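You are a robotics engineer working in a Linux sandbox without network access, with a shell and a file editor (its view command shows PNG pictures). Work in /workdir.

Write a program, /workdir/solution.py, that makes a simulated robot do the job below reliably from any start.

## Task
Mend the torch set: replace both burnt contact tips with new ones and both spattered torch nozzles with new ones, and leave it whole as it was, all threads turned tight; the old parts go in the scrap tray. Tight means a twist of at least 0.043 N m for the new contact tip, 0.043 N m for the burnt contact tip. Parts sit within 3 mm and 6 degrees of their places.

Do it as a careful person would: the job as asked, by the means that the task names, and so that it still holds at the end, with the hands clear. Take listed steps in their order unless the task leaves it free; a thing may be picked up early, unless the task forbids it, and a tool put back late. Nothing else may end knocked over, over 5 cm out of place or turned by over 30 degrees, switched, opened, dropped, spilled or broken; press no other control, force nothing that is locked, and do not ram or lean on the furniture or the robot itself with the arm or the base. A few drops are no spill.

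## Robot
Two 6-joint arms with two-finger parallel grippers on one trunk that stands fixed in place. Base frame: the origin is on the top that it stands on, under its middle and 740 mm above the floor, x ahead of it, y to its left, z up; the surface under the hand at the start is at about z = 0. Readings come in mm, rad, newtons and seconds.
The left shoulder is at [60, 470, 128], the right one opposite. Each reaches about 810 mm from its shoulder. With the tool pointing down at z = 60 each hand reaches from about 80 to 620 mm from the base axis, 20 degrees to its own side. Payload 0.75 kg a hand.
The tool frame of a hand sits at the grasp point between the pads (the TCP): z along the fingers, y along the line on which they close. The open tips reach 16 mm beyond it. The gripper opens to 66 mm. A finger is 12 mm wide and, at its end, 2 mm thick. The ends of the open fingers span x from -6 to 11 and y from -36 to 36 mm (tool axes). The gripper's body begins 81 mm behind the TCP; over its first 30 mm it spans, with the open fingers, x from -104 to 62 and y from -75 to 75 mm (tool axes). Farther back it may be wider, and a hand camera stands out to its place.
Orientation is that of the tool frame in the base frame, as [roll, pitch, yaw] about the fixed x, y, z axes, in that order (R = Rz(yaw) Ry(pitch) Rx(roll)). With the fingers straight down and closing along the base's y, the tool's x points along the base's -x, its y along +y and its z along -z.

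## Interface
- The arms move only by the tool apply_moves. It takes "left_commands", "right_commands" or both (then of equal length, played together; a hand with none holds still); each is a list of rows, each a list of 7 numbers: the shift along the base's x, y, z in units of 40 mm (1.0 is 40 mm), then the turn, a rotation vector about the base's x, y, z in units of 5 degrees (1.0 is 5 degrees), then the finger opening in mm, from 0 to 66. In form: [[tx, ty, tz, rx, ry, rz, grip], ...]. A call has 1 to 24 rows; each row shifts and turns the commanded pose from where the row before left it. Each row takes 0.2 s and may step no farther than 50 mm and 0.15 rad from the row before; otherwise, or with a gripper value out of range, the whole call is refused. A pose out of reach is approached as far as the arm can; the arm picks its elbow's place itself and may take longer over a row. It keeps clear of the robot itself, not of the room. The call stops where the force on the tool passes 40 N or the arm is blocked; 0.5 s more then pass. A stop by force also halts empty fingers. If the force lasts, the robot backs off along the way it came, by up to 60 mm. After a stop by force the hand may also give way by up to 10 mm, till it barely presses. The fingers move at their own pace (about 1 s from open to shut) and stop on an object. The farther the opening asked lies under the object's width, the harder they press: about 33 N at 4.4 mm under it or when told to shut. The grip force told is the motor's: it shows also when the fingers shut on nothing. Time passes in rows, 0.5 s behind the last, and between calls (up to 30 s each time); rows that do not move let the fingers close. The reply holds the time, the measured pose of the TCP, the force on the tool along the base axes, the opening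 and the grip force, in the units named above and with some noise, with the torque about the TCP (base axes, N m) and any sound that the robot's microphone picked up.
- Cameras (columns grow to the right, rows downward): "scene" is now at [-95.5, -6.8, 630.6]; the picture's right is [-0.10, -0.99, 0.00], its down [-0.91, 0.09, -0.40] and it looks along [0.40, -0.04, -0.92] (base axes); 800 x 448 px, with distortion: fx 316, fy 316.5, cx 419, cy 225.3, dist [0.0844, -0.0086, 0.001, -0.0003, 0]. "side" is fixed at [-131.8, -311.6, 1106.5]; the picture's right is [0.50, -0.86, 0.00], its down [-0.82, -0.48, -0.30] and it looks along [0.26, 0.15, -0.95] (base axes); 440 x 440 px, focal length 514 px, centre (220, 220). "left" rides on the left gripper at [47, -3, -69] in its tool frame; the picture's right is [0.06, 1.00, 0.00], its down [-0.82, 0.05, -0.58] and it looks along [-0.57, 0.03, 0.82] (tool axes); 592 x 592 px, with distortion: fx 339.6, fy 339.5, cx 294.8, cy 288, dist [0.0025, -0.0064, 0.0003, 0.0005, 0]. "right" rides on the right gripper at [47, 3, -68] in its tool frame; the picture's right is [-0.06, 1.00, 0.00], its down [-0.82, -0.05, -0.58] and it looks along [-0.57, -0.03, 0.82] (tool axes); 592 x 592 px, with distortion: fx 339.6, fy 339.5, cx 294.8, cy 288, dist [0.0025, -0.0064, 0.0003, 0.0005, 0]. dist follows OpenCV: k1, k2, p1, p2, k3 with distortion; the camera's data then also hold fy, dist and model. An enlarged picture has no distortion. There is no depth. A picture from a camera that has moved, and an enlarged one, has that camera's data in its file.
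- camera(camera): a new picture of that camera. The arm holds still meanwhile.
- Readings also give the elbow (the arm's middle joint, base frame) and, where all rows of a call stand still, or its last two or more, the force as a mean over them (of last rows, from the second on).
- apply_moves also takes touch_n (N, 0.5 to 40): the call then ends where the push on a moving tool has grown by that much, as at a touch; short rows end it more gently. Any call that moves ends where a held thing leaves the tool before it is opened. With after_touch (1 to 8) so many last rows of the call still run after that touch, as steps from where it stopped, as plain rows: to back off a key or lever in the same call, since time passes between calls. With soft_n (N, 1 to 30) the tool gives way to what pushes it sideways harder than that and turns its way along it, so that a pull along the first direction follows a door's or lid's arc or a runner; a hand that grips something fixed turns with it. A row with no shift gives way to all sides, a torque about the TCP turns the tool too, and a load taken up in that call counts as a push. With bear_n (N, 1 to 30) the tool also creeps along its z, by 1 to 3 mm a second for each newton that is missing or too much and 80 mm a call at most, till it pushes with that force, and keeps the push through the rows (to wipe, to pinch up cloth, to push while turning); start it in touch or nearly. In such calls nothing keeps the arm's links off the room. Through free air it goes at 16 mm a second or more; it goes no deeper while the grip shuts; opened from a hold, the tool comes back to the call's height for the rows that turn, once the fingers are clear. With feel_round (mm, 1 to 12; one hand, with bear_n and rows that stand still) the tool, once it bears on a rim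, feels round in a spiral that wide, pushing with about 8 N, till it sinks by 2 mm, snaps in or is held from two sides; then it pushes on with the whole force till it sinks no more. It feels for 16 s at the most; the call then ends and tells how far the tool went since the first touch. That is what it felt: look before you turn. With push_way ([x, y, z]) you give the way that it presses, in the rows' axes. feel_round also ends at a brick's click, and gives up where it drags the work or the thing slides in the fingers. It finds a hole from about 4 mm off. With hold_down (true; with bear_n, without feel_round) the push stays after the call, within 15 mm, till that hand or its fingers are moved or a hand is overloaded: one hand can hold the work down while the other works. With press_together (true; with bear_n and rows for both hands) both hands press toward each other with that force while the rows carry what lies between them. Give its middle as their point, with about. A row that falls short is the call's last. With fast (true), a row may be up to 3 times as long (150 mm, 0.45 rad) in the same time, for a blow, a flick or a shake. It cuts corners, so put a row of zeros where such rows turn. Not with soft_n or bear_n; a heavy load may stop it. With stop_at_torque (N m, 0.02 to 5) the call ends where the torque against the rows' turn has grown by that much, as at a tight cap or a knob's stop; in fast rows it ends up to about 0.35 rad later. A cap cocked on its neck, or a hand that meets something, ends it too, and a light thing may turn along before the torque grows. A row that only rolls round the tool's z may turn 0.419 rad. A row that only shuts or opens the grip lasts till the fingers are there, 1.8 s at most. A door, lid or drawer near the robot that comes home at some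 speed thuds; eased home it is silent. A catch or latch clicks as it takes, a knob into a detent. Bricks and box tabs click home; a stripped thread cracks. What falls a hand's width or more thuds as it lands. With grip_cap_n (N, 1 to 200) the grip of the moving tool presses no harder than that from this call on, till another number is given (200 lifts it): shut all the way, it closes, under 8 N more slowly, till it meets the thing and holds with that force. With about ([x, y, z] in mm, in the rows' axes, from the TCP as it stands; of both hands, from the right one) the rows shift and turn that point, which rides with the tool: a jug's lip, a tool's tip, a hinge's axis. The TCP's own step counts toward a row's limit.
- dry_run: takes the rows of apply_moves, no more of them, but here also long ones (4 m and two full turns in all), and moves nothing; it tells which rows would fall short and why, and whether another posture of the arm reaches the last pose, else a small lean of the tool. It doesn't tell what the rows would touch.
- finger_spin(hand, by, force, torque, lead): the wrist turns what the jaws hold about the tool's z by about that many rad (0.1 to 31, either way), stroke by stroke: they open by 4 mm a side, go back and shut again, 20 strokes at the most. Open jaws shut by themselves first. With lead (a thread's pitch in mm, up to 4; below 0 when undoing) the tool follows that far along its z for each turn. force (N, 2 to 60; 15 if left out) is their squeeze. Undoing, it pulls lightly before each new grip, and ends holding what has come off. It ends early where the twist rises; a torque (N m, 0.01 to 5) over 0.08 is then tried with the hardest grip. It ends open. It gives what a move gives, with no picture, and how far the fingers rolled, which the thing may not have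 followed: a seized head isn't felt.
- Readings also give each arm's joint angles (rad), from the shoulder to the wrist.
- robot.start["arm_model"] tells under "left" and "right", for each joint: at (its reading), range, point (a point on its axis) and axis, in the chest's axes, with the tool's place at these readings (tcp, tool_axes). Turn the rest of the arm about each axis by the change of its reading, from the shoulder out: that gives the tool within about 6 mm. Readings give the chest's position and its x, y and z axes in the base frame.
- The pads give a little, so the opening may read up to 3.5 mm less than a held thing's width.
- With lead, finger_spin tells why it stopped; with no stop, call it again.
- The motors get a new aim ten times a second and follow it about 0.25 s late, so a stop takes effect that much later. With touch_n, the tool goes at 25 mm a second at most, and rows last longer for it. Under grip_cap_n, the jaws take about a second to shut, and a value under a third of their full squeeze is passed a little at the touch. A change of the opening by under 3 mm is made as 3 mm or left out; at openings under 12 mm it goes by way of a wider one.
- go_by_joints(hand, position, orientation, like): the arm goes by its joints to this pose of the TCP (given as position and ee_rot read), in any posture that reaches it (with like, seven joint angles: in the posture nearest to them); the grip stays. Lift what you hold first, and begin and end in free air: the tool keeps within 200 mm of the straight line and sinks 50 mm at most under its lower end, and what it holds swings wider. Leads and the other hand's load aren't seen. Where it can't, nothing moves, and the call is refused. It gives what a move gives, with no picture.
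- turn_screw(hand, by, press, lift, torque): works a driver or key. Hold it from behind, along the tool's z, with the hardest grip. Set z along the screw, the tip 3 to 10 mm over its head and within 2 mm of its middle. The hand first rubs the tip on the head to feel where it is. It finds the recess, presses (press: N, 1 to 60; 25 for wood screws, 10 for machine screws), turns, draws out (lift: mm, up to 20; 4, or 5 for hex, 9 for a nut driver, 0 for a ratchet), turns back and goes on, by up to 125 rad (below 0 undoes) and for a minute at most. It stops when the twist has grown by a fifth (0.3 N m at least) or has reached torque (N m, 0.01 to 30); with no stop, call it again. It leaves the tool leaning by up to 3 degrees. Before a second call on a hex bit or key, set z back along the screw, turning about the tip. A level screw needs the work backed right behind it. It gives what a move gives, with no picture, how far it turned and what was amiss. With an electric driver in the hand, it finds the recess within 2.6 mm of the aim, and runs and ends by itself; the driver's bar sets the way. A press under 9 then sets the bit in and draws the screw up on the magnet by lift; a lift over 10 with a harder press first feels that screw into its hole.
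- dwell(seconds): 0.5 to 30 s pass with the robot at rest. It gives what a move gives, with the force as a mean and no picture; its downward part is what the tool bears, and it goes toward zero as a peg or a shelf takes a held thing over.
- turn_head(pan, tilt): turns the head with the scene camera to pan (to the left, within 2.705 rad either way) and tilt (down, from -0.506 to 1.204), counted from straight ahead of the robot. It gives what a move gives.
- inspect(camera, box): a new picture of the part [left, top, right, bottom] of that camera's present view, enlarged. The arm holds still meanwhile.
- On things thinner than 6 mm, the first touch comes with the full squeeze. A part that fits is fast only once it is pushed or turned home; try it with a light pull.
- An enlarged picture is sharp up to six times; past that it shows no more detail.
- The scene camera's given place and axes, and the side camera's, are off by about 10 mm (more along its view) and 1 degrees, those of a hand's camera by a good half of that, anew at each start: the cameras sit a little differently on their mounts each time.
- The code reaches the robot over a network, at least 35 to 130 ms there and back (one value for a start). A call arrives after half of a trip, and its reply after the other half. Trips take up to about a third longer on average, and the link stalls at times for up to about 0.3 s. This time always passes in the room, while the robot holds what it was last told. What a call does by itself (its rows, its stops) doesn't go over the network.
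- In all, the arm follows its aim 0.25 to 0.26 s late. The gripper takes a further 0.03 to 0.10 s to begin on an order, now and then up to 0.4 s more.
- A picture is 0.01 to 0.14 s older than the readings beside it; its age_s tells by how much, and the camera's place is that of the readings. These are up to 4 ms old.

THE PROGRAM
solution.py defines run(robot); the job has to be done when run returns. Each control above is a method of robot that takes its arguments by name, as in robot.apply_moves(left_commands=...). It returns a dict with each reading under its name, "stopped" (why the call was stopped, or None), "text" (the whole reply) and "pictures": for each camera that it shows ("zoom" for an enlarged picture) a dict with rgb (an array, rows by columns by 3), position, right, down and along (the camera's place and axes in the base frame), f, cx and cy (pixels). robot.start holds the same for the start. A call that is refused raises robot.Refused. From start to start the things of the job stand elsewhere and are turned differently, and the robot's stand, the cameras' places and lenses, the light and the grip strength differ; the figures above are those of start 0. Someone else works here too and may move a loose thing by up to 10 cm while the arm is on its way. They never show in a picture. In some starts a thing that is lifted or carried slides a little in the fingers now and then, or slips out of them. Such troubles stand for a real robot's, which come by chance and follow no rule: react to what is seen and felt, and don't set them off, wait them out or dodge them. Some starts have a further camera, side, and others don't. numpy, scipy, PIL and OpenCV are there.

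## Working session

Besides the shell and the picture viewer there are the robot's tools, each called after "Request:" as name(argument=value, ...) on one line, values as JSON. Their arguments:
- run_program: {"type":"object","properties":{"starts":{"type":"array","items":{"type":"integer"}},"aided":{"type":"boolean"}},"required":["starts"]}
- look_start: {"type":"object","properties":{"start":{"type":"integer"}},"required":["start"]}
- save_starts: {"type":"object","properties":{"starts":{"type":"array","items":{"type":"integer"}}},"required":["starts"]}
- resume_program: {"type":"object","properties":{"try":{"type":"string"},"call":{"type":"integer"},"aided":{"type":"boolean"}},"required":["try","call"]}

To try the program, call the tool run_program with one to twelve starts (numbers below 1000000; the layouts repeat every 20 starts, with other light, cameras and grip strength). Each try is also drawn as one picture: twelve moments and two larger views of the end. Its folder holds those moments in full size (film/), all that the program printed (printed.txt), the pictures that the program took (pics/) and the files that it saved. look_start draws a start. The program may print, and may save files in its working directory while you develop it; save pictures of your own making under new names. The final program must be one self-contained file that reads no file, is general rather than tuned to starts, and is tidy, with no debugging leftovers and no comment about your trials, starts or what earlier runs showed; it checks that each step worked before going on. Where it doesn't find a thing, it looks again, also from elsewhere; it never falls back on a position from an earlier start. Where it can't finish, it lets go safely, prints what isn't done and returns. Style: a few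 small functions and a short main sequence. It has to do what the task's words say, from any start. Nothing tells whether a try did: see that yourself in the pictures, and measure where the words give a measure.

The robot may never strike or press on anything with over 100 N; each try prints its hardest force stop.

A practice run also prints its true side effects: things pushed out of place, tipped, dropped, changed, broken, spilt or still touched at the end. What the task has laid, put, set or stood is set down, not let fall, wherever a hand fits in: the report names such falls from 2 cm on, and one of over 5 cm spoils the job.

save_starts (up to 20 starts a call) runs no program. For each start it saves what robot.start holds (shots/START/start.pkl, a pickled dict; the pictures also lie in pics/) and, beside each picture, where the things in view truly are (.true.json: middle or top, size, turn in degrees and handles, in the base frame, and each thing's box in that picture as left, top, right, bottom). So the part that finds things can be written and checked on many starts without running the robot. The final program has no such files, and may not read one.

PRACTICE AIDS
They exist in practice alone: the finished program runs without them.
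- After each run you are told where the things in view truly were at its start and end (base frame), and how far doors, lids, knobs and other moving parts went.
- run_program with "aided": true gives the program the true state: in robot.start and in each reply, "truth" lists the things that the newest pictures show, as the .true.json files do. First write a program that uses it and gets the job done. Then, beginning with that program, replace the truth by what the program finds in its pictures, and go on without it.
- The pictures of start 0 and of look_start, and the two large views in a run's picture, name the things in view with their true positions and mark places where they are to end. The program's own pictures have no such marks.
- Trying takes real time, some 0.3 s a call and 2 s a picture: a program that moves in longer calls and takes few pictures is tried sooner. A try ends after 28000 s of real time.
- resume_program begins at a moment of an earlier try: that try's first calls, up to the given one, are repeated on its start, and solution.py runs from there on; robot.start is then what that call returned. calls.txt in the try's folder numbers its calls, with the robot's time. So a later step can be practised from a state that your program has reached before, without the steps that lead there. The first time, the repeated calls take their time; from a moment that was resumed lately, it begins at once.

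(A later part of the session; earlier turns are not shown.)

```bash
cd /workdir/dev; cat p3_arms.py
```

```text
# ---------------------------------------------------------------- moving

UPPER_ARM, FOREARM, HAND, KINK = 305.85, 300, 199.7, 0.1959
LOWEST_JOINTS = np.array([-2.9, -1.7, 0.3, -2.85, 0.35, -2.85])
HIGHEST_JOINTS = np.array([2.9, 1.15, 3.0, 2.85, 2.15, 2.85])
ERROR_SIGMA = np.array([0.015, 0.006, 0.006, 0.035, 0.035, 0.035, 10, 10, 10])
TRAVEL_HEIGHT = 195
BACK_OFF = shift(z=-45)


def reach(q):
    """How far the wrist stands out from the shoulder."""
    return UPPER_ARM * np.sin(q[..., 1] + KINK) + FOREARM * np.sin(q[..., 1] + q[..., 2])


def in_range(q, spare=0):
    return ((q >= LOWEST_JOINTS - spare) & (q <= HIGHEST_JOINTS + spare)).all(-1) & (reach(q) > 70)


class Rig:
    """The robot with its latest readings and all that it has heard."""

    def __init__(self, robot):
        self.robot, self.readings, self.sounds = robot, dict(robot.start), []

    def call(self, name, **arguments):
        try:
            reply = getattr(self.robot, name)(**arguments)
        except self.robot.Refused as reason:
            raise Trouble(f'{name} was refused: {reason}')
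        self.readings.update(reply)
        self.sounds += [line for line in reply['text'].splitlines() if line.startswith('heard')]
        return reply

    def picture(self, camera, eye=None, focus=None):
        """A whole picture, or an enlarged one that shows the points focus to the camera at eye."""
        if focus is None:
            return self.call('camera', camera=camera)['pictures'][camera]
        lens = self.robot.start['pictures'][camera]
        size, seen = np.array(lens['rgb'].shape[1::-1]), moved(inv(eye), focus)
        uv = seen[:, :2] / seen[:, 2:] * lens['f'] + (lens['cx'], lens['cy'])
        half = size / 2 * np.clip((np.ptp(uv, axis=0) / size).max(), 1 / 6, 1)
        middle = np.clip((uv.min(0) + uv.max(0)) / 2, half, size - half)
        box = [int(edge) for edge in (*(middle - half), *(middle + half))]
        return self.call('inspect', camera=camera, box=box)['pictures']['zoom']


class Arm:
    """One arm. Its true pose follows from its readings, joint offsets and a shift (error), which are
    fitted to sightings of the fixture. aim is the commanded posture, load the part in its fingers."""

    def __init__(self, rig, side):
        self.rig, self.side, self.sign = rig, side, 1 if side == 'right' else -1
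        self.shoulder = shift(60, -470 * self.sign, 128)
        self.error, self.sightings, self.extra_slack = np.zeros(9), [], np.zeros((2, 6))
        self.aim, self.opening, self.load, self.mount = self.q, 66, None, None

    def chain(self, q):
        """Poses of the elbow, the wrist and the tool for joint angles."""
        q = np.moveaxis(q, -1, 0)
        elbow = self.shoulder @ turn('z', q[0]) @ turn('y', q[1] + KINK) @ shift(z=UPPER_ARM)
        wrist = elbow @ turn('y', q[2] - KINK - np.pi / 2) @ shift(x=FOREARM)
        tool = wrist @ turn('x', q[3]) @ turn('y', q[4]) @ turn('x', q[5]) @ turned('y', 90) @ shift(z=HAND)
        return elbow, wrist, tool

    def solve(self, T):
        """Joint angles for tool poses; out of reach, they lie outside their range."""
        x, y, z = np.moveaxis((inv(self.shoulder) @ T @ shift(z=-HAND))[..., :3, 3], -1, 0)
        span, rise = np.sqrt(x * x + y * y + z * z), np.arctan2(z, np.hypot(x, y))
        upper, fore = (np.arccos(np.clip((a * a + span * span - b * b) / (2 * a * span), -1, 1))
                       for a, b in ((UPPER_ARM, FOREARM), (FOREARM, UPPER_ARM)))
        yaw = np.arctan2(y, x)
        W = turn('y', rise - fore) @ turn('z', -yaw) @ T @ turned('y', -90)
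        return np.stack([yaw, np.pi / 2 - rise - upper - KINK, upper + fore + KINK,
                         np.arctan2(W[..., 1, 0], -W[..., 2, 0]), np.arccos(np.clip(W[..., 0, 0], -1, 1)),
                         np.arctan2(W[..., 0, 1], W[..., 0, 2])], -1)

    def joints(self, T):
        return self.solve(pose(-self.error[6:]) @ T) - self.error[:6]

    def links(self, q):
        return [pose(self.error[6:]) @ T for T in self.chain(q + self.error[:6])]

    def reading(self, name):
        return self.rig.readings[f'{self.side}_{name}']

    @property
    def q(self):
        R = Rotation.from_euler('xyz', self.reading('ee_rot')).as_matrix()
        return self.solve(pose(self.reading('position'), R))

    @property
    def pose(self):
        return self.links(self.q)[2]

    def learn(self, true_pose):
        """Refits the error to all sightings; the newest counts most."""
        self.sightings.append((self.q, true_pose))
        weights = [0.8] * (len(self.sightings) - 1) + [3]

        def misfit(x):
            self.error = x * ERROR_SIGMA
            return np.concatenate([x] + [untwist(inv(T) @ self.links(q)[2]) * (1, 1, 1, 150, 150, 150) * weight
                                         for (q, T), weight in zip(self.sightings, weights)])
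        misfit(least_squares(misfit, self.error / ERROR_SIGMA).x)

    def solids(self):
        elbow, wrist, tool = self.links(self.q)
        ends = [T[:3, 3] for T in (self.shoulder, elbow, wrist)]
        blocks = HAND_BLOCKS + [((-15, -50, -81), (20, 50, 16))]
        return [rod(*ends[:2], 45), rod(*ends[1:], 40), *(block(tool, *corners) for corners in blocks)]

    def cover(self):
        """Convex clouds round the fingers, the hand and the links."""
        elbow, wrist, tool = self.links(self.q)
        grown = np.add(FINGER_SECTIONS, (0.5, -1.5, 1.5, -0.3, 1.5))
        hand = finger(self.reading('width'), *grown) + [cuboid(*corners) for corners in HAND_BLOCKS]
        return [*(moved(tool, cloud) for cloud in hand), moved(wrist, cuboid((-FOREARM, -35, -35), (35, 35, 35), 70)),
                moved(elbow, cuboid((-40, -40, -UPPER_ARM), (40, 40, 40), 80))]

    def view(self, focus=None, cover=()):
        eye = self.pose @ self.mount
        return View(self.rig.picture(self.side, eye, focus), eye, self.cover()[:2] + list(cover))

    def room(self, q, solids, opening, load=None):
        """For each posture, the clearance that is left over the margins; far below zero if it is out of range."""
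        _, wrist, tool = self.links(q)
        groups = [(moved(tool, np.vstack(finger(opening, *FINGER_SECTIONS))), 0), (moved(tool, HAND_POINTS), 6),
                  (moved(wrist, np.outer(np.linspace(-FOREARM, 0, 12), (1, 0, 0))), 45)]
        if load:
            groups.append((moved(tool, part_points(load)), 0))
        margins = np.concatenate([np.full(points.shape[-2], margin) for points, margin in groups])
        room = clearance(solids, np.concatenate([points for points, _ in groups], -2), margins)
        return np.where(in_range(q), room, -1000)

    def rate(self, goals, solids, opening, close=True):
        """For each goal, the room there up to what is enough, less a little for strained postures.
        Goals close to things are rated with the ways in from above and along the fingers."""
        poses = [shift(z=z) @ goals for z in (4, 30, 60)] + [shift(z=4) @ goals @ BACK_OFF] if close else [goals]
        q, enough = self.joints(np.stack(poses, -3)), 4.5 if close else 25
        able = in_range(q).all(-1) & (np.ptp(q, axis=-2) < 1.2).all(-1)
        strain = (((2 * q - LOWEST_JOINTS - HIGHEST_JOINTS) / (HIGHEST_JOINTS - LOWEST_JOINTS)) ** 6).max((-1, -2))
        room = np.full(able.shape, -1000.)
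        if able.any():
            room[able] = np.minimum(self.room(q[able], solids, opening).min(-1), enough) - strain[able]
        return room

    def rows(self, aims):
        """The argument that leads the arm through the postures aims."""
        T = self.chain(np.vstack([self.aim, aims]))[2]
        turns = Rotation.from_matrix(T[1:, :3, :3] @ inv(T[:-1, :3, :3])).as_rotvec(degrees=True)
        rows = np.c_[np.diff(T[:, :3, 3], axis=0) / 40, turns / 5, np.full(len(turns), self.opening)]
        return {f'{self.side}_commands': rows.tolist()}

    def allowed(self, goal):
        """Whether the robot, which keeps clear of itself, lets the tool come down to goal and rise again."""
        if clearance(ROBOT_SOLIDS, goal[None, :3, 3]) > 100:
            return True
        low = shift(z=-10) @ goal
        way = self.joints(np.vstack([line(shift(z=10) @ goal @ BACK_OFF, low, 9), line(low, shift(z=60) @ goal, 7)]))
        aims = np.vstack([np.linspace(self.aim, way[0], 8)[1:-1], way])
        return 'fall short' not in self.rig.call('dry_run', **self.rows(aims))['text']

    def follow(self, aims, **options):
        """Sends postures as rows and returns why they were stopped, if they were."""
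        for part in np.split(aims, range(24, len(aims), 24)):
            reply = self.rig.call('apply_moves', **self.rows(part), **options)
            self.aim, stopped, short = part[-1], reply['stopped'], 'out of reach' in reply['text']
            if short and apart(self.links(self.aim)[2], self.pose) > 30:
                stopped = 'fell short'
            if stopped or short or 'bear_n' in options:
                self.command(self.q + self.slack(self.q).mean(0))
            if stopped:
                return stopped

    def command(self, aim):
        """Sets the commanded posture outright. Rows are relative, and a stop leaves their origin unknown."""
        self.aim, T = aim, self.chain(aim)[2]
        like = np.insert(aim * (self.sign, 1, 1, self.sign, 1, self.sign), 2, 0)
        self.rig.call('go_by_joints', hand=self.side, position=T[:3, 3].tolist(), like=like.tolist(),
                      orientation=Rotation.from_matrix(T[:3, :3]).as_euler('xyz').tolist())

    def run(self, aims, **options):
        """Follows postures. A stop is a trouble, unless a touch is looked for."""
        if (stopped := self.follow(aims, **options)) and 'touch_n' not in options:
            raise Trouble(f"the {self.side} arm {stopped.split(';')[0]}")
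        if self.load and self.reading('width') < 4:
            raise Trouble(f'the {self.load.kind.name} has slipped out of the {self.side} hand')

    def slack(self, q):
        """How far friction and weight leave each joint off its aim while it moves down (row 0) or up (row 1)."""
        _, wrist, tool = self.chain(q)
        sag = np.cross(tool[:3, 2], (0, 0, 1)) @ (wrist @ turn('x', q[3]))[:3, :2] * (7, 4)
        middle = np.r_[0, 2 - 0.0575 * reach(q), -6.5, sag, 0]
        friction = np.r_[3.5, 6 + 0.0375 * reach(q), 7.5, 3.8, 3.3, 3.6]
        return (middle + np.outer((-1, 1), friction)) / 1000 + self.extra_slack

    def glide(self, goal, step=15, **options):
        """Moves straight to goal, leading each joint by its slack, and rests in the middle of the slack."""
        here = self.pose
        path = self.joints(line(here, goal, int(max(apart(here, goal) / step, angle(here, goal) / 0.08)) + 1))
        path = path.clip(LOWEST_JOINTS - 0.1, HIGHEST_JOINTS + 0.03)
        ways = np.sign(np.diff(np.vstack([self.q, path]), axis=0)) * (abs(path - self.q).max(0) > 0.001)
        low, high = self.slack(path[-1])
        aims = path + (low + high) / 2 + ways * (high - low) / 2
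        self.run(self.spaced(self.aim, *aims, aims[-1], aims[-1], path[-1] + (low + high) / 2), **options)
        return np.array([ways[-1] < 0, ways[-1] > 0])

    def settle(self, goal, tolerance, step=15):
        """Glides to goal in free air until it is there, and learns the slack on the way."""
        for _ in range(6):
            used = self.glide(goal, step)
            miss = np.clip(self.joints(goal) - self.q, -0.012, 0.012)
            self.extra_slack = np.clip(self.extra_slack + 0.35 * used * miss, -0.018, 0.018)
            if apart(self.pose, goal) < tolerance and angle(self.pose, goal) < 0.02 * tolerance:
                return

    def creep(self, goal):
        """Glides slowly to goal, and ends early where the hand is held up."""
        for _ in range(4):
            start = self.pose
            self.glide(goal, 1.6, touch_n=10)
            if min(apart(self.pose, goal), apart(self.pose, start)) < 5:
                return

    def roll(self, radians, step=0.4, **options):
        """Turns the last joint alone."""
        count = int(abs(radians) / step) + 1
        return self.follow(self.aim + np.outer(np.arange(1, count + 1) / count, (0, 0, 0, 0, 0, radians)), **options)

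    def open(self, opening):
        self.opening, self.load = min(opening, 66), None
        self.follow(self.aim[None])

    def shut(self, width, force=200):
        """Shuts the fingers on a thing that should be about width wide."""
        self.opening = 0
        self.follow(self.aim[None], grip_cap_n=force)
        if not self.holds(width):
            raise Trouble(f"the {self.side} hand shut to {self.reading('width')} mm instead of {width}")

    def holds(self, width):
        return width - 4 < self.reading('width') < width + 1.5

    def overhead(self, T, solids):
        """The pose over T at which all hangs above the fixture, or the highest free one on the way.
        With a load, the way slants if it gets higher so."""
        points = np.vstack([HAND_POINTS, (0, 0, 16), *([part_points(self.load)] if self.load else [])])
        heights = np.linspace(0, max(0, TRAVEL_HEIGHT - moved(T, points)[:, 2].min()), 11)
        ways = np.vstack([(0, 0, 1), *(lathe((slant, 1))[::6] for slant in (0.3, 0.8) if self.load)])
        poses = pose(ways[:, None] * heights[:, None]) @ T
        q = self.joints(poses)
        room = self.room(q, solids, max(self.opening, self.reading('width')), self.load)
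        free = (room[:, 1:] > min(room[0, 0], 3) - 1) & in_range(q[:, 1:]) & (abs(np.diff(q, axis=1)) < 0.5).all(-1)
        steps = np.cumprod(free, 1).sum(1)
        way = 0 if steps[0] == steps.max() else np.lexsort([room.clip(0, 20).sum(1), steps])[-1]
        return poses[way, steps[way]]

    def spaced(self, *postures):
        """Postures a row apart on the straight ways between the given ones."""
        legs = []
        for a, b in zip(postures, postures[1:]):
            T = self.chain(np.linspace(a, b, 21))[2]
            count = 20 * max(apart(T[1:], T[:-1]).max() / 40, angle(T[1:], T[:-1]).max() / 0.14)
            legs.append(np.linspace(a, b, int(count) + 2)[1:])
        return np.vstack(legs)

    def route(self, goal, solids):
        """A free way in joint space to the posture goal: straight, or by way of another posture."""
        def room(q):
            return self.room(q, solids, max(self.opening, self.reading('width')), self.load).min()
        needed, rng = min(20, room(goal) - 1, max(room(self.q), -5) - 1), np.random.default_rng(0)
        for spread in np.linspace(0, 1, 150):
            via = np.clip((self.q + goal) / 2 + spread * rng.normal(size=6), LOWEST_JOINTS, HIGHEST_JOINTS)
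            if room(via) >= needed and room(self.spaced(self.q, via, goal)[1:]) >= needed:
                return self.spaced(self.aim, via, goal)
        raise Trouble(f'the {self.side} arm finds no free way')

    def travel(self, goal, solids):
        """Goes up, across and down to goal."""
        up, over = self.overhead(self.pose, solids), self.overhead(goal, solids)
        if apart(up, self.pose) > 5:
            self.glide(up, 25)
        self.run(self.route(self.joints(over), solids))
        self.command(self.aim)
        self.glide(goal, 25)
```

```bash
cd /workdir/dev; cat p4_bench.py
```

```text
# ---------------------------------------------------------------- the bench

Neck = namedtuple('Neck', 'side pose parts')


def ball(centre, radius):
    return cuboid(np.subtract(centre, radius), np.add(centre, radius), 2 * radius)


def neck_body(neck):
    shown = [placed(part.pose, [piece for piece in part.body if piece[0] is not STUB]) for part in neck.parts]
    return sum(shown, placed(neck.pose, NECK))


def steadied(view, neck):
    """The view, with its camera shifted so that the neck is just where the picture shows it."""
    at = pose(neck.pose[:3, 3], view.T[:3, :3])
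    seen, share = fit([view], placed(inv(at), neck_body(neck)), at, (2.5, 2.5, 1, 0, 0, 0))
    if share > 0.4:
        view.T = at @ inv(seen) @ view.T
    return view


class Bench:
    """What is known of the things on the table, and the two arms that work there."""

    def __init__(self, robot):
        self.rig = Rig(robot)
        self.arms = {side: Arm(self.rig, side) for side in ('left', 'right')}
        self.eye = self.top = self.fixture = self.tray = self.holder = self.leaflet = None
        self.necks, self.loose, self.scrap, self.failed_grasps, self.retries = [], [], [], [], 0

    def other(self, arm):
        return self.arms['left' if arm.side == 'right' else 'right']

    def neck(self, side):
        return next(neck for neck in self.necks if neck.side == side)

    def set_fixture(self, T):
        self.fixture, self.necks = T, []
        for y in (-75, 75):
            at = T @ shift(y=y)
            parts = [Part(kind, kind.old, at @ shift(z=kind.home)) for kind in (TIP, NOZZLE)]
            self.necks.append(Neck('left' if at[1, 3] > T[1, 3] else 'right', at, parts))

    def body(self):
        clamps = [(moved(neck.pose, cuboid(*CLAMP)), DARK) for neck in self.necks]
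        return placed(self.fixture, [(cuboid(*PLATE), TEAL)]) + clamps + sum(map(neck_body, self.necks), [])

    def supports(self):
        """The flat things that a part may lie on, as (pose, corners)."""
        things = [(np.eye(4), TABLE), (self.fixture, PLATE), (self.holder, HOLDER), (self.tray, TRAY_FLOOR)]
        return [(T, corners) for T, corners in things if T is not None]

    def support_height(self, point):
        return max(high[2] for T, (low, high) in self.supports()
                   if distance(block(T, low, high), np.r_[point[:2], 0]) < 1)

    def things(self, without=None):
        """Solids round all that stands on the table, and the wall behind it."""
        base = pose(np.mean([arm.error[6:] for arm in self.arms.values()], 0))
        solids = [(base @ T, half, radius) for T, half, radius in ROBOT_SOLIDS]
        solids += [block(T, *corners) for T, corners in self.supports()[1:] if T is not self.tray]
        solids += [part_solid(part, 2) for part in self.loose if part is not without]
        for neck in self.necks:
            solids += [block(neck.pose, *CLAMP), *rods(neck.pose, NECK_RODS)]
            solids += [part_solid(part) for part in neck.parts if part is not without]
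        if self.top is not None:
            solids.append(block(shift(x=self.top[1, 0]), *WALL))
        if self.tray is not None:
            solids += [block(self.tray @ turned('z', 90 * k), (91, -95, 0), TRAY[1]) for k in range(4)]
            solids += [part_solid(part._replace(pose=self.tray @ part.pose)) for part in self.scrap]
        if self.holder is not None:
            solids += rods(self.holder, HOLDER_PEGS)
        if self.leaflet is not None:
            foot, width = self.leaflet
            solids.append(block(foot @ turned('y', 19), (-5, -width - 10, 0), (200, width + 10, 290)))
        return solids

    def solids(self, arm, without=None):
        """All that the arm has to keep clear of."""
        return self.things(without) + [block(np.eye(4), *TABLE)] + self.other(arm).solids()

    def travel(self, arm, goal):
        arm.travel(goal, self.solids(arm))

    def park(self, *arms):
        for arm in arms or self.arms.values():
            goal = shift(260, -470 * arm.sign, 335) @ aimed(180, 90)
            if apart(arm.pose, goal) > 60:
                self.travel(arm, goal)

    def best(self, arm, goals):
        """The one of the tool poses goals with the most room."""
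        room = arm.rate(np.array(goals), self.solids(arm), 66, False)
        if room.max() < -4:
            raise Trouble(f'the {arm.side} arm has no room there')
        return goals[room.argmax()]

    def scene(self, focus=None, cover=()):
        cover = [cloud for arm in self.arms.values() for cloud in arm.cover()] + list(cover)
        return View(self.rig.picture('scene', self.eye, focus), self.eye, cover)

    def locate(self):
        """Finds the fixture, and corrects the head camera's pose so that the fixture stands level on the table."""
        self.park()
        for pan in (0, -0.5, 0.5):
            self.rig.call('turn_head', pan=pan, tilt=1.2)
            picture = self.rig.picture('scene')
            self.eye = stated_pose(picture)
            whole = View(picture, self.eye)
            plates = islice(patches(whole, find_top(whole), TEAL, (258, 88), 11, 0.25), 4)
            for plate, offset in product(plates, (0, -40, 40, -80, 80)):
                self.set_fixture(np.eye(4))
                guess = plate @ shift(x=offset, z=-11) @ turned('z', 90)
                view = self.scene(moved(guess, cuboid((-60, -145, 0), (60, 145, 170))))
                T, share = clearest(fit([view], self.body(), guess @ turned('z', degrees), (8, 8, 15, 1, 1, 5))
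                                    for degrees in (0, 180))
                if share > 0.6:
                    centre = pose(self.eye[:3, 3])
                    level = centre @ twist([0, 0, 0, *np.cross(T[:3, 2], (0, 0, 1))]) @ inv(centre)
                    level = shift(z=-(level @ T)[2, 3]) @ level
                    self.eye = level @ self.eye
                    return self.set_fixture(level @ T)
        self.fixture, self.necks = None, []
        raise Trouble('the torch fixture is not in sight')

    def sight(self, arm):
        """Corrects the arm's pose by a picture of the fixture from its hand."""
        T, rough = arm.pose, len(arm.sightings) < 3
        view = arm.view(cover=self.other(arm).cover())
        seen, share = fit([view], placed(inv(T), self.body()), T, np.repeat((9, 3) if rough else (3, 1), 3))
        if share < (0.5 if rough else 0.3):
            raise Trouble(f'the {arm.side} hand does not see the fixture')
        arm.learn(T @ inv(seen) @ T)

    def calibrate(self, arm):
        """Finds where the hand camera sits from the fingers in its picture, then the arm's error."""
        own, far = self.neck(arm.side), self.neck(self.other(arm).side)
        arm.sightings = []
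        arm.open(66)
        for neck, height, azimuth, pitch in ((own, 250, -150, 90), (own, 290, 115, 22), (far, 275, 85, 50)):
            at = pose(neck.pose[:3, 3] + (0, 0, height)) @ turned('z', 4 * (-1) ** self.retries * self.retries)
            self.travel(arm, self.best(arm, [at @ aimed(azimuth * arm.sign + d, pitch) for d in (0, -15, 15)]))
            if arm.mount is None:
                picture = self.rig.picture(arm.side)
                view = View(picture, inv(arm.pose) @ stated_pose(picture))
                fingers = [(cloud, DARK) for cloud in finger(arm.reading('width'), FINGER_END, FINGER_MIDDLE)]
                roots = [(cloud, OTHER) for cloud in finger(arm.reading('width'), FINGER_MIDDLE, FINGER_ROOT)]
                T, share = fit([view], fingers + roots, np.eye(4), (7, 7, 7, 0.6, 0.6, 0.6))
                if share < 0.4:
                    raise Trouble(f'the {arm.side} hand does not see its fingers')
                arm.mount = inv(T) @ view.T
            self.sight(arm)
        self.park(arm)

    def viewpoint(self, arm, target, elevations, span, azimuth):
        """A tool pose whose camera looks at target from span away, unhindered and as near to azimuth as may be."""
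        solids, turns = self.solids(arm), np.arange(-180, 180, 20)
        goals, scores = [], []
        for offset, elevation in product(turns, elevations):
            ray = target - np.outer(np.linspace(45, span, 25), aimed(azimuth + offset, elevation)[:3, 2])
            goals.append(pose(ray[-1]) @ aimed(azimuth + offset, elevation - 15) @ pose(-arm.mount[:3, 3]))
            scores.append(min(clearance(solids, ray), 20) - abs(offset) / 20)
        room = arm.rate(np.array(goals), solids, 66, False)
        if room.max() < 5:
            raise Trouble(f'the {arm.side} hand finds no place to look from')
        return goals[np.argmax(np.where(room >= 5, room + scores, -1000))]

    def find_box(self, view, tint, corners, last):
        """The level pose of a box, turned as near as its symmetry allows to the pose last; or None."""
        size = np.subtract(corners[1], corners[0])
        for guess in islice(patches(view, self.top, tint, size[:2], 0.7 * size[2], 0.3), 2):
            T, share = fit([view], [(cuboid(*corners), tint)], guess @ shift(z=-guess[2, 3]), (8, 8, 0, 0, 0, 6))
            if share > 0.4:
                return min((T @ turned('z', a) for a in range(0, 360, 90 if size[0] == size[1] else 180)),
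                           key=lambda option: angle(option, last))

    def hiding(self):
        """Clouds round the things that hide parts or could be taken for them."""
        clouds = [cloud for cloud, _ in self.body()[1:]]
        for neck in self.necks:
            clouds += [moved(neck.pose, lathe((13, 40), (13, 100))), *(part_points(part, 5) for part in neck.parts)]
        if self.tray is not None:
            clouds += [moved(self.tray, part_points(part)) for part in self.scrap]
        if self.leaflet is not None:
            foot, width = self.leaflet
            clouds.append(moved(foot @ turned('y', 19), cuboid((0, -width, 15), (1, width, 290), 300)))
        return clouds

    def in_tray(self, point):
        return self.tray is not None and distance(block(self.tray, *TRAY), np.r_[point[:2], 15]) < 0

    def find_parts(self, look, wanted, in_tray=False):
        """Adds to the loose parts those of wanted, a list of (kind, body, count), that look(focus, cover) shows.
        Old parts are sought either in the tray or outside it."""
        view = look(None, self.hiding())
        for kind, body, count in wanted:
            view.cover += [part_points(part) for part in self.loose]
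            spots = patches(view, self.top, body[-1][1], (kind.length, 2 * kind.radius), kind.radius + 3, 0.2)
            for spot in islice(spots, 7):
                known = any(distance(part_solid(part), spot[:3, 3]) < 0 for part in self.loose)
                if len(self.lying(body)) < count and not known:
                    if body is kind.new or self.in_tray(spot[:3, 3]) == in_tray:
                        self.loose += self.part_at(look(ball(spot[:3, 3], 45), self.hiding()), spot, kind, body)

    def part_at(self, view, spot, kind, body):
        """A list of the part that the view shows lying or standing at a spot, if it shows one."""
        ground, ray = self.support_height(spot[:3, 3]), spot[:3, 3] - view.T[:3, 3]
        lying, standing = (pose(spot[:3, 3] + ray * (ground + height - spot[2, 3]) / ray[2], spot[:3, :3])
                           for height in (kind.radius, kind.length / 2))
        T, share = fit_loose(view, Part(kind, body, along(lying @ turned('y', 90))))
        for guess in standing, *(along(lying @ shift(x=x * kind.length) @ turned('y', 90)) for x in (-0.25, 0.25)):
            if share < 0.85:
                T, share = clearest([(T, share), fit_loose(view, Part(kind, body, guess))])
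        return [self.rested(Part(kind, body, T), view.T)] if share > 0.65 else []

    def rested(self, part, eye):
        """The part, moved along the line of sight until it lies on what is under it."""
        ray, points = part.pose[:3, 3] - eye[:3, 3], part_points(part)
        slides = pose(np.outer(np.linspace(-20, 20, 81), ray / norm(ray)))
        keel = points[points[:, 2] < points[:, 2].min() + 1]
        gaps = clearance([block(T, *corners) for T, corners in self.supports()], moved(slides, keel))
        return part._replace(pose=slides[np.argmax(gaps < -0.5)] @ part.pose)

    def lying(self, body):
        return [part for part in self.loose if part.body is body]

    def survey(self):
        """Looks over the table from the head, with the arms out of the way."""
        self.park()
        view = self.scene()
        self.top = find_top(view)
        self.tray = self.find_box(view, YELLOW, TRAY, np.eye(4) if self.tray is None else self.tray)
        self.holder = self.find_box(view, WHITE, HOLDER, turned('z', 90))
        self.leaflet, self.loose = find_leaflet(view), []
        fitted = [part.body for neck in self.necks for part in neck.parts]
        wanted = [(kind, kind.new, 2 - sum(body is kind.new for body in fitted)) for kind in (NOZZLE, TIP)]
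        self.find_parts(self.scene, wanted)

    def search(self, kind, body):
        """The loose parts with this body; if the head shows none, the hands look over the table."""
        x, y = self.fixture[:2, 3]
        if not self.lying(body):
            self.park()
            self.find_parts(self.scene, [(kind, body, 1)])
        for side, *target in (('right', x + 90, y - 40), ('left', x + 60, y + 60), ('right', 40, -150),
                              ('right', 380, -380), ('left', 40, 150), ('left', 380, 380)):
            if not self.lying(body):
                arm = self.arms[side]
                self.travel(arm, self.viewpoint(arm, np.r_[target, 0], (60, 80, 100), 330, 90 * arm.sign))
                self.find_parts(arm.view, [(kind, body, 1)])
                self.park(arm)
        return self.lying(body)

    def stow(self, part):
        """Notes a part as scrap that rides with the tray."""
        self.loose = [other for other in self.loose if other is not part]
        self.scrap.append(part._replace(pose=inv(self.tray) @ part.pose))

    def look_in_tray(self, kind):
        """Looks whether an old part that slipped has fallen into the tray."""
        self.find_parts(self.scene, [(kind, kind.old, 1)], in_tray=True)
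        if not self.lying(kind.old):
            return print(f'Not done: an old {kind.name} has slipped and is not to be found.')
        self.stow(self.lying(kind.old)[0])

    def face(self, neck):
        """Corrects the head camera's pose by a close look at the neck."""
        self.eye = steadied(self.scene(ball(neck.pose[:3, 3] + (0, 0, 125), 40)), neck).T

    def check(self, neck, kind, body):
        """Looks from the head whether such a part is the uppermost on the neck, and notes how high it stands."""
        neck.parts[:] = [part for part in neck.parts if part.kind is not kind]
        self.park()
        view = self.scene(ball(neck.pose[:3, 3] + (0, 0, kind.home), 55))
        T, share = clearest(fit([view], body[-1:], neck.pose @ shift(z=height), (0.3, 1.5, 3, 2, 1, 0))
                            for height in (kind.home, kind.loose))
        there = share + coverage(view, body[-1:], T) > 1.1
        if there:
            neck.parts.append(Part(kind, body, neck.pose @ shift(z=T[2, 3])))
        return there

    def carries(self, neck, kind, body):
        """Whether such a part is on the neck. After a trouble, only a look can tell."""
        return self.check(neck, kind, body) if self.retries else any(part.body is body for part in neck.parts)
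```

```bash
cd /workdir/dev; cat p5_job.py
```

```text
# ---------------------------------------------------------------- handling parts

# A grasp is the tool's pose in the part's frame as the fingers shut (tool) and once the part has
# swung into line with the pads (held). Its cost counts against the room that it leaves.
Grasp = namedtuple('Grasp', 'tool held width opening cost')
Plan = namedtuple('Plan', 'room arm part grasp')
NO_PLAN = Plan(-1000, None, None, None)
DIRECT = (0, 15, 30, 45), (0, -15, 15, -30, 30)
RELAY = range(-45, 46, 15), (0, -20, 20, -40, 40, 90)


def pinch(pitch, flip, depth):
    """The tool, in a part's frame, coming from +y with its pads on the part and its tips depth past the axis."""
    return aimed(-90, pitch) @ turned('z', flip) @ shift(x=-3.3, z=depth - FINGER_END[0])


def standing_grasps(part):
    kind = part.kind
    waist = shift(z=kind.waist) if part.pose[2, 2] > 0 else turned('x', 180)
    tools = [waist @ turned('z', spin) @ pinch(pitch, flip, kind.depth + 3)
             for spin, pitch, flip in product(range(0, 360, 20), (89, 70, 55, 40), (0, 180))]
    return [Grasp(tool, tool, 2 * kind.radius, 2 * kind.radius + 16, 0) for tool in tools]


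def lying_grasps(kind, pitches, skews):
    """Grasps across a lying part, askew to it, or by its ends (skew 90), that just clear what it lies on."""
    grasps = []
    for pitch, flip, skew, roll, offset, spare in product(pitches, (0, 180), skews, kind.rolls, kind.offsets, (10, 5)):
        swing, width = (0, kind.length) if skew == 90 else (np.radians(abs(skew)), 2 * kind.radius)
        opening = min(width / np.cos(swing) + 14 * np.tan(swing) + spare, 66)
        start = turned('z', roll) @ pinch(pitch, flip, 0)
        depth = (moved(start, np.vstack(finger(opening, FINGER_END)))[:, 1].min() + kind.depth) / -start[1, 2]
        tool, held = (turned('y', degrees) @ start @ shift(z=depth) for degrees in (skew, 0))
        cost = 1.5 * (spare < 8) + 2 * swing + abs(roll) / 25 + abs(offset) / 30 + abs(pitch) / 90
        if depth > 2 and skew != 90:
            grasps.append(Grasp(shift(z=offset) @ tool, shift(z=offset) @ held, width, opening, cost))
        elif depth > 2 and roll == 0 and offset == kind.offsets[0]:
            grasps.append(Grasp(tool, tool, width, opening, cost + 0.5))
    return grasps


def spun(T, step=30):
    return np.array([pose(T[:3, 3]) @ turned('z', spin) @ pose(R=T[:3, :3]) for spin in range(0, 360, step)])


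def resting(bench, kind, spots, standing):
    """Poses for a part, lying and maybe standing, on those of the spots that are farthest from other things."""
    solids = bench.things()
    spots = [np.r_[spot[:2], bench.support_height(spot)] for spot in spots]
    spots.sort(key=lambda spot: -clearance(solids, ball(spot + (0, 0, 5), 1)))
    ways = [shift(z=kind.radius) @ turned('x', 90), shift(z=kind.length / 2)][:1 + standing]
    return np.vstack([spun(pose(spot) @ way) for spot in spots[:4] for way in ways])


def tray_places(bench, kind):
    if bench.tray is None:
        raise Trouble('the scrap tray is not in sight')
    return resting(bench, kind, moved(bench.tray, np.array(list(product((-45, 0, 45), (-45, 0, 45), [0])))), True)


def table_places(bench, arm, part, standing=False):
    """Free places near the arm. An old part has to stay within reach of the left arm, which serves the tray."""
    ys = (0, 340) if arm.side == 'left' else (-340, -100) if part.body is part.kind.new else (-40, 120)
    spots = [spot for spot in product(range(60, 340, 20), range(*ys, 20)) if not bench.in_tray(spot)]
    return resting(bench, part.kind, np.array(spots), standing)


def plan(bench, arm, part, ways, places):
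    """The grasp that leaves the most room, both at the part and at one of the places; after troubles, less room
    is put up with. ways holds the pitches and skews to try on a lying part."""
    grasps = standing_grasps(part) if upright(part.pose) else lying_grasps(part.kind, *ways)
    tools, solids, best = part.pose @ [grasp.tool for grasp in grasps], bench.solids(arm, part), NO_PLAN
    taking = -np.array([grasp.cost for grasp in grasps], float)
    for opening in {grasp.opening for grasp in grasps}:
        ks = [k for k, grasp in enumerate(grasps) if grasp.opening == opening]
        taking[ks] += arm.rate(tools[ks], solids, opening)
    for failed in bench.failed_grasps:
        taking -= 2 * ((apart(tools, failed) < 30) & (angle(tools, failed) < 0.2))
    least = -8 - 1.5 * bench.retries
    promising = (k for k in np.argsort(-taking)[:200]
                 if taking[k] > max(best.room + 0.1, least) and arm.allowed(tools[k]))
    for k in islice(promising, 40):
        room = min(taking[k], arm.rate(places @ grasps[k].held, solids, grasps[k].opening).max())
        best = roomiest([best, Plan(room, arm, part, grasps[k])])
    return best if best.room > least else NO_PLAN


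def roomiest(plans):
    return max(plans, key=lambda option: option.room, default=NO_PLAN)


def grab(bench, arm, part, grasp, lift):
    """From the pose behind the grasp: goes in, shuts and lifts the part."""
    goal = part.pose @ grasp.tool
    bench.failed_grasps.append(goal)
    arm.open(grasp.opening)
    arm.settle(goal @ shift(z=-part.kind.depth - part.kind.radius - 5), 1.1)
    arm.creep(goal)
    if apart(arm.pose, goal) > 8:
        raise Trouble(f'the {arm.side} hand does not get to the {part.kind.name}')
    arm.shut(grasp.width)
    arm.glide(shift(z=lift) @ goal, 8)
    if arm.pose[2, 3] < goal[2, 3] + lift / 2 or not arm.holds(grasp.width):
        if arm.reading('width') > 4:
            arm.creep(goal)
        raise Trouble(f'the {part.kind.name} does not come up')
    bench.failed_grasps.pop()
    arm.load = part._replace(pose=inv(grasp.held))


def pick(bench, arm, part, grasp):
    """Picks up a loose part after a close look. Returns False if it lies otherwise than planned for."""
    arm.open(max(grasp.opening, 36))
    bench.travel(arm, part.pose @ grasp.tool @ BACK_OFF)
    bench.loose = [other for other in bench.loose if other is not part]
    others = bench.hiding() + [part_points(other) for other in bench.loose]
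    view = arm.view(ball(part.pose[:3, 3], part.kind.length / 2 + 16), others)
    T, share = fit_loose(view, part)
    if share < 0.6:
        raise Trouble(f'the {part.kind.name} is no longer where it was')
    seen = part._replace(pose=T)
    if apart(T, part.pose) > 12 or angle(T, part.pose) > 0.2 or not in_range(arm.joints(T @ grasp.tool), 0.04):
        bench.loose.append(seen)
        return False
    grab(bench, arm, seen, grasp, 30)
    return True


def best_place(bench, arm, places):
    tools = places @ inv(arm.load.pose)
    room = arm.rate(tools, bench.solids(arm), arm.reading('width') + 10)
    roomy = [k for k in np.argsort(-room) if room[k] > -4]
    if not roomy:
        raise Trouble(f'the {arm.side} arm has no room to put the {arm.load.kind.name} down')
    return places[next((k for k in roomy if arm.allowed(tools[k])), roomy[0])]


def let_go(arm):
    arm.open(max(arm.reading('width') + 10, 20))
    arm.glide(arm.pose @ BACK_OFF, 8)


def set_down(arm, place):
    """Lowers the load to its place, lets go and returns it as it then stands."""
    part = arm.load._replace(pose=place)
    arm.creep(shift(z=-0.5) @ place @ inv(arm.load.pose))
    let_go(arm)
    return part


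def lay_aside(bench, arm, standing=False):
    place = best_place(bench, arm, table_places(bench, arm, arm.load, standing))
    bench.travel(arm, shift(z=35) @ place @ inv(arm.load.pose))
    bench.loose.append(set_down(arm, place))


def plan_relay(bench, parts):
    """The best plan to lay one of the parts on a free spot, whichever way it is taken."""
    return roomiest(plan(bench, arm, part, RELAY, table_places(bench, arm, part))
                    for arm, part in product(bench.arms.values(), parts))


def fetch(bench, arms, kind, body, places):
    """Brings a loose part into one of the arms so that it can go to one of the places, and returns that arm.
    A part that lies badly for that, or else one that is in its way, is first laid on a free spot."""
    for _ in range(6):
        parts = bench.search(kind, body)
        if not parts:
            raise Trouble(f'no {kind.name} is to be found')
        direct = chosen = roomiest(plan(bench, arm, part, DIRECT, places) for arm, part in product(arms, parts))
        if direct.room < 1.5:
            relay = plan_relay(bench, parts)
            chosen = relay if relay.room > direct.room + 1 else direct
        if chosen.room < 0:
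            near = [other for other in bench.loose if any(0 < apart(other.pose, part.pose) < 70 for part in parts)]
            chosen = roomiest([chosen, plan_relay(bench, near)])
        if chosen is NO_PLAN:
            raise Trouble(f'no hand fits in at the {kind.name}')
        bench.park(bench.other(chosen.arm))
        if pick(bench, *chosen[1:]):
            if chosen is direct:
                return chosen.arm
            lay_aside(bench, chosen.arm)
            bench.park()
    raise Trouble(f'the {kind.name} cannot be taken the right way round')


def discard(bench, arm):
    """Sets the load down in the tray, with a look before and after at whether the tray is there."""
    place = best_place(bench, arm, tray_places(bench, arm.load.kind))
    bench.travel(arm, shift(z=60) @ place @ inv(arm.load.pose))
    T, share = fit([bench.scene()], [(cuboid(*TRAY), YELLOW)], bench.tray, (4, 4, 0, 0, 0, 2), False)
    if share < 0.4 or apart(T, bench.tray) > 8:
        raise Trouble('the scrap tray has moved')
    part = set_down(arm, place)
    bench.survey()
    if not bench.in_tray(place[:3, 3]):
        raise Trouble(f'the old {part.kind.name} is not in the tray')
    bench.stow(part)


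# ---------------------------------------------------------------- working on a neck

def watch(bench, arm, neck):
    """Measures where the load sits in the fingers, from the free hand and the head, and returns its pose."""
    part = arm.load._replace(pose=arm.pose @ arm.load.pose)
    focus = np.vstack([ball(part.pose[:3, 3], part.kind.length / 2 + 12), ball(neck.pose[:3, 3] + (0, 0, 115), 22)])
    views = [steadied(bench.other(arm).view(focus, arm.cover()), neck), bench.scene(focus)]
    T, share = fit(views, part.body, part.pose, (2.5, 2.5, 3, 5, 5, 0))
    if share < 0.65:
        T, share = clearest([(T, share), fit(views, part.body, part.pose, (5, 5, 8, 12, 12, 0))])
    if share < 0.45:
        raise Trouble(f'the {part.kind.name} cannot be seen in the fingers')
    arm.load = part._replace(pose=inv(arm.pose) @ T)
    return T


def line_up(bench, arm, neck, place):
    """Moves and looks by turns until the load is seen at a place over the neck."""
    for _ in range(6):
        arm.settle(place @ inv(arm.load.pose), 0.8, 10)
        T = inv(place) @ watch(bench, arm, neck)
        if norm(T[:3, 3]) < 1.5 and norm(T[:2, 2]) < 0.04:
            return
    raise Trouble(f'the {arm.load.kind.name} cannot be lined up with the neck')


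def sink(arm, place):
    """Lowers the load from over a neck to its place there and tells whether it got there.
    A nozzle that catches on a shoulder of the neck feels its way past."""
    def tool_at(height):
        return shift(z=height - kind.loose) @ place @ inv(arm.load.pose)

    def under(height):
        return (arm.pose @ arm.load.pose)[2, 3] < height
    kind = arm.load.kind
    arm.settle(tool_at(kind.entry + 3), 0.6, 6)
    arm.glide(tool_at(kind.seat + 3), 6)
    if under(kind.seat + 9):
        arm.settle(tool_at(kind.seat + 3), 0.6, 6)
        arm.glide(tool_at(kind.loose - 2.5), 3)
    for _ in range(2):
        if kind is NOZZLE and not under(kind.seat - 1.5):
            arm.follow(np.tile(arm.aim, (2, 1)), bear_n=8, feel_round=4, push_way=[0, 0, -1])
    return under(kind.seat - 1.5)


def put_on(bench, arm, neck):
    """Lines the load up over the neck, lowers it until it rests there and lets go."""
    kind, helper = arm.load.kind, bench.other(arm)
    place = best_place(bench, arm, spun(neck.pose @ shift(z=kind.loose), 10))
    over = shift(z=kind.entry + 17 - kind.loose) @ place
    bench.travel(arm, shift(z=10) @ over @ inv(arm.load.pose))
    facing = np.degrees(np.arctan2(*-arm.pose[1::-1, 2]))
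    bench.travel(helper, bench.viewpoint(helper, neck.pose[:3, 3] + (0, 0, kind.entry), (25, 35, 45), 230, facing))
    bench.sight(helper)
    for _ in range(4):
        line_up(bench, arm, neck, over)
        if sink(arm, place):
            neck.parts.append(arm.load._replace(pose=place))
            let_go(arm)
            return bench.park(helper, arm)
    raise Trouble(f'the {kind.name} does not go on the neck')


def from_above(bench, neck, height, opening):
    """Brings the neck's own arm down round what stands on the neck. Returns the arm and its pose."""
    arm = bench.arms[neck.side]
    over = pose(neck.pose[:3, 3] + (0, 0, 225)) @ aimed(-160 * arm.sign, 90)
    arm.open(66)
    bench.travel(arm, over)
    bench.sight(arm)
    arm.open(opening)
    arm.settle(shift(z=-35) @ over, 2)
    return arm, shift(z=height - 225) @ over


def stroke(arm, goal, way, force, **options):
    """One turn of the tip by the wrist: clockwise for way 1. Returns whether it came to a stop."""
    arm.roll(-2.75 * way - arm.aim[5])
    arm.settle(goal @ turn('z', arm.q[5] - arm.joints(goal)[5]), 1, 8)
    arm.shut(2 * TIP.radius, force)
    stopped = arm.roll(5.3 * way, **options)
    if stopped:
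        arm.roll(0.2 * way, 0.05)
    arm.open(20)
    return bool(stopped)


def unscrew(bench, neck):
    arm, goal = from_above(bench, neck, 166, 20)
    for _ in range(4):
        stroke(arm, goal, -1, 200)
    let_go(arm)
    neck.parts[-1] = neck.parts[-1]._replace(pose=neck.pose @ shift(z=TIP.loose))


def tighten(bench, neck):
    """Turns the tip until two strokes in a row are stopped by the twist; the fingers' slip limits that twist."""
    arm, goal = from_above(bench, neck, 166, 20)
    stops = 0
    for _ in range(8):
        stops = stops + 1 if stroke(arm, goal, 1, 24, stop_at_torque=0.05) else 0
        if stops == 2:
            return let_go(arm)
    raise Trouble('the contact tip does not come tight')


def push_home(bench, neck):
    """Pushes the nozzle down, harder each time, until it is heard to snap in."""
    arm, goal = from_above(bench, neck, neck.parts[-1].pose[2, 3] + 8, 40)
    arm.settle(goal, 1.5, 8)
    arm.shut(2 * NOZZLE.radius)
    bench.rig.sounds.clear()
    for force in (22, 26, 30):
        if not any('snap' in sound for sound in bench.rig.sounds):
            arm.follow(np.tile(arm.aim, (24, 1)), bear_n=force)
    let_go(arm)


# ---------------------------------------------------------------- the job

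def prepare(bench):
    bench.locate()
    bench.survey()
    for arm in bench.arms.values():
        bench.calibrate(arm)


def pull_off(bench, neck):
    """Takes the uppermost part off a neck into the left hand, which reaches the tray."""
    left, kind = bench.arms['left'], neck.parts[-1].kind
    if kind is TIP:
        unscrew(bench, neck)
        bench.park(bench.arms['right'])
    part = neck.parts[-1]
    room, _, _, grasp = plan(bench, left, part, DIRECT, tray_places(bench, kind))
    if room < -4:
        raise Trouble(f'no hand fits in at the old {kind.name}')
    left.open(66)
    bench.travel(left, part.pose @ grasp.tool @ BACK_OFF)
    bench.sight(left)
    grab(bench, left, part, grasp, kind.entry - kind.home + kind.length / 2 + 5)
    neck.parts.pop()


def free_hands(bench, keep_old=False):
    """Sets loads down on the table, opens and draws back empty fingers, and parks the arms."""
    bench.rig.call('dwell', seconds=1)
    for arm in bench.arms.values():
        if not arm.load or arm.reading('width') < 4:
            if arm.pose[2, 3] < 220 or arm.opening == 0:
                let_go(arm)
        elif arm.load.body is arm.load.kind.new or not keep_old:
            lay_aside(bench, arm, standing=not keep_old)
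    bench.park()


def recover(bench):
    """After a trouble, starts over with free hands and a fresh look."""
    if bench.retries:
        free_hands(bench, keep_old=True)
        bench.survey()


def scrap(bench, side, kind):
    """Brings a neck's old part into the tray, from the neck or from where it has slipped to."""
    neck, left = bench.neck(side), bench.arms['left']
    recover(bench)
    if not left.load:
        if bench.carries(neck, kind, kind.old):
            pull_off(bench, neck)
        elif bench.search(kind, kind.old):
            fetch(bench, [left], kind, kind.old, tray_places(bench, kind))
        else:
            return bench.look_in_tray(kind)
    discard(bench, left)


def renew(bench, side, kind):
    """Fits a new part to a neck and makes it fast."""
    neck = bench.neck(side)
    recover(bench)
    if not bench.carries(neck, kind, kind.new):
        bench.survey()
        bench.face(neck)
        places = spun(neck.pose @ shift(z=kind.loose), 15)
        put_on(bench, fetch(bench, bench.arms.values(), kind, kind.new, places), neck)
    (tighten if kind is TIP else push_home)(bench, neck)
    if not bench.check(neck, kind, kind.new) or neck.parts[-1].pose[2, 3] > kind.home + 3:
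        raise Trouble(f'the new {kind.name} is not home on its neck')


def attempt(bench, step, *arguments):
    """Tries a step several times and tells whether it worked."""
    for retries in range(6):
        bench.retries = retries
        try:
            step(bench, *arguments)
            return True
        except Trouble as trouble:
            print(f'{step.__name__}: {trouble}')
    return False


def run(robot):
    bench = Bench(robot)
    stages = (scrap, NOZZLE), (scrap, TIP), (renew, TIP), (renew, NOZZLE)
    jobs = [(step, side, kind) for step, kind in stages for side in ('right', 'left')]
    if attempt(bench, prepare):
        while jobs and attempt(bench, *jobs[0]):
            jobs.pop(0)
    attempt(bench, free_hands)
    for step, side, kind in jobs:
        print(f'Not done: {step.__name__} the {side} {kind.name}.')
```

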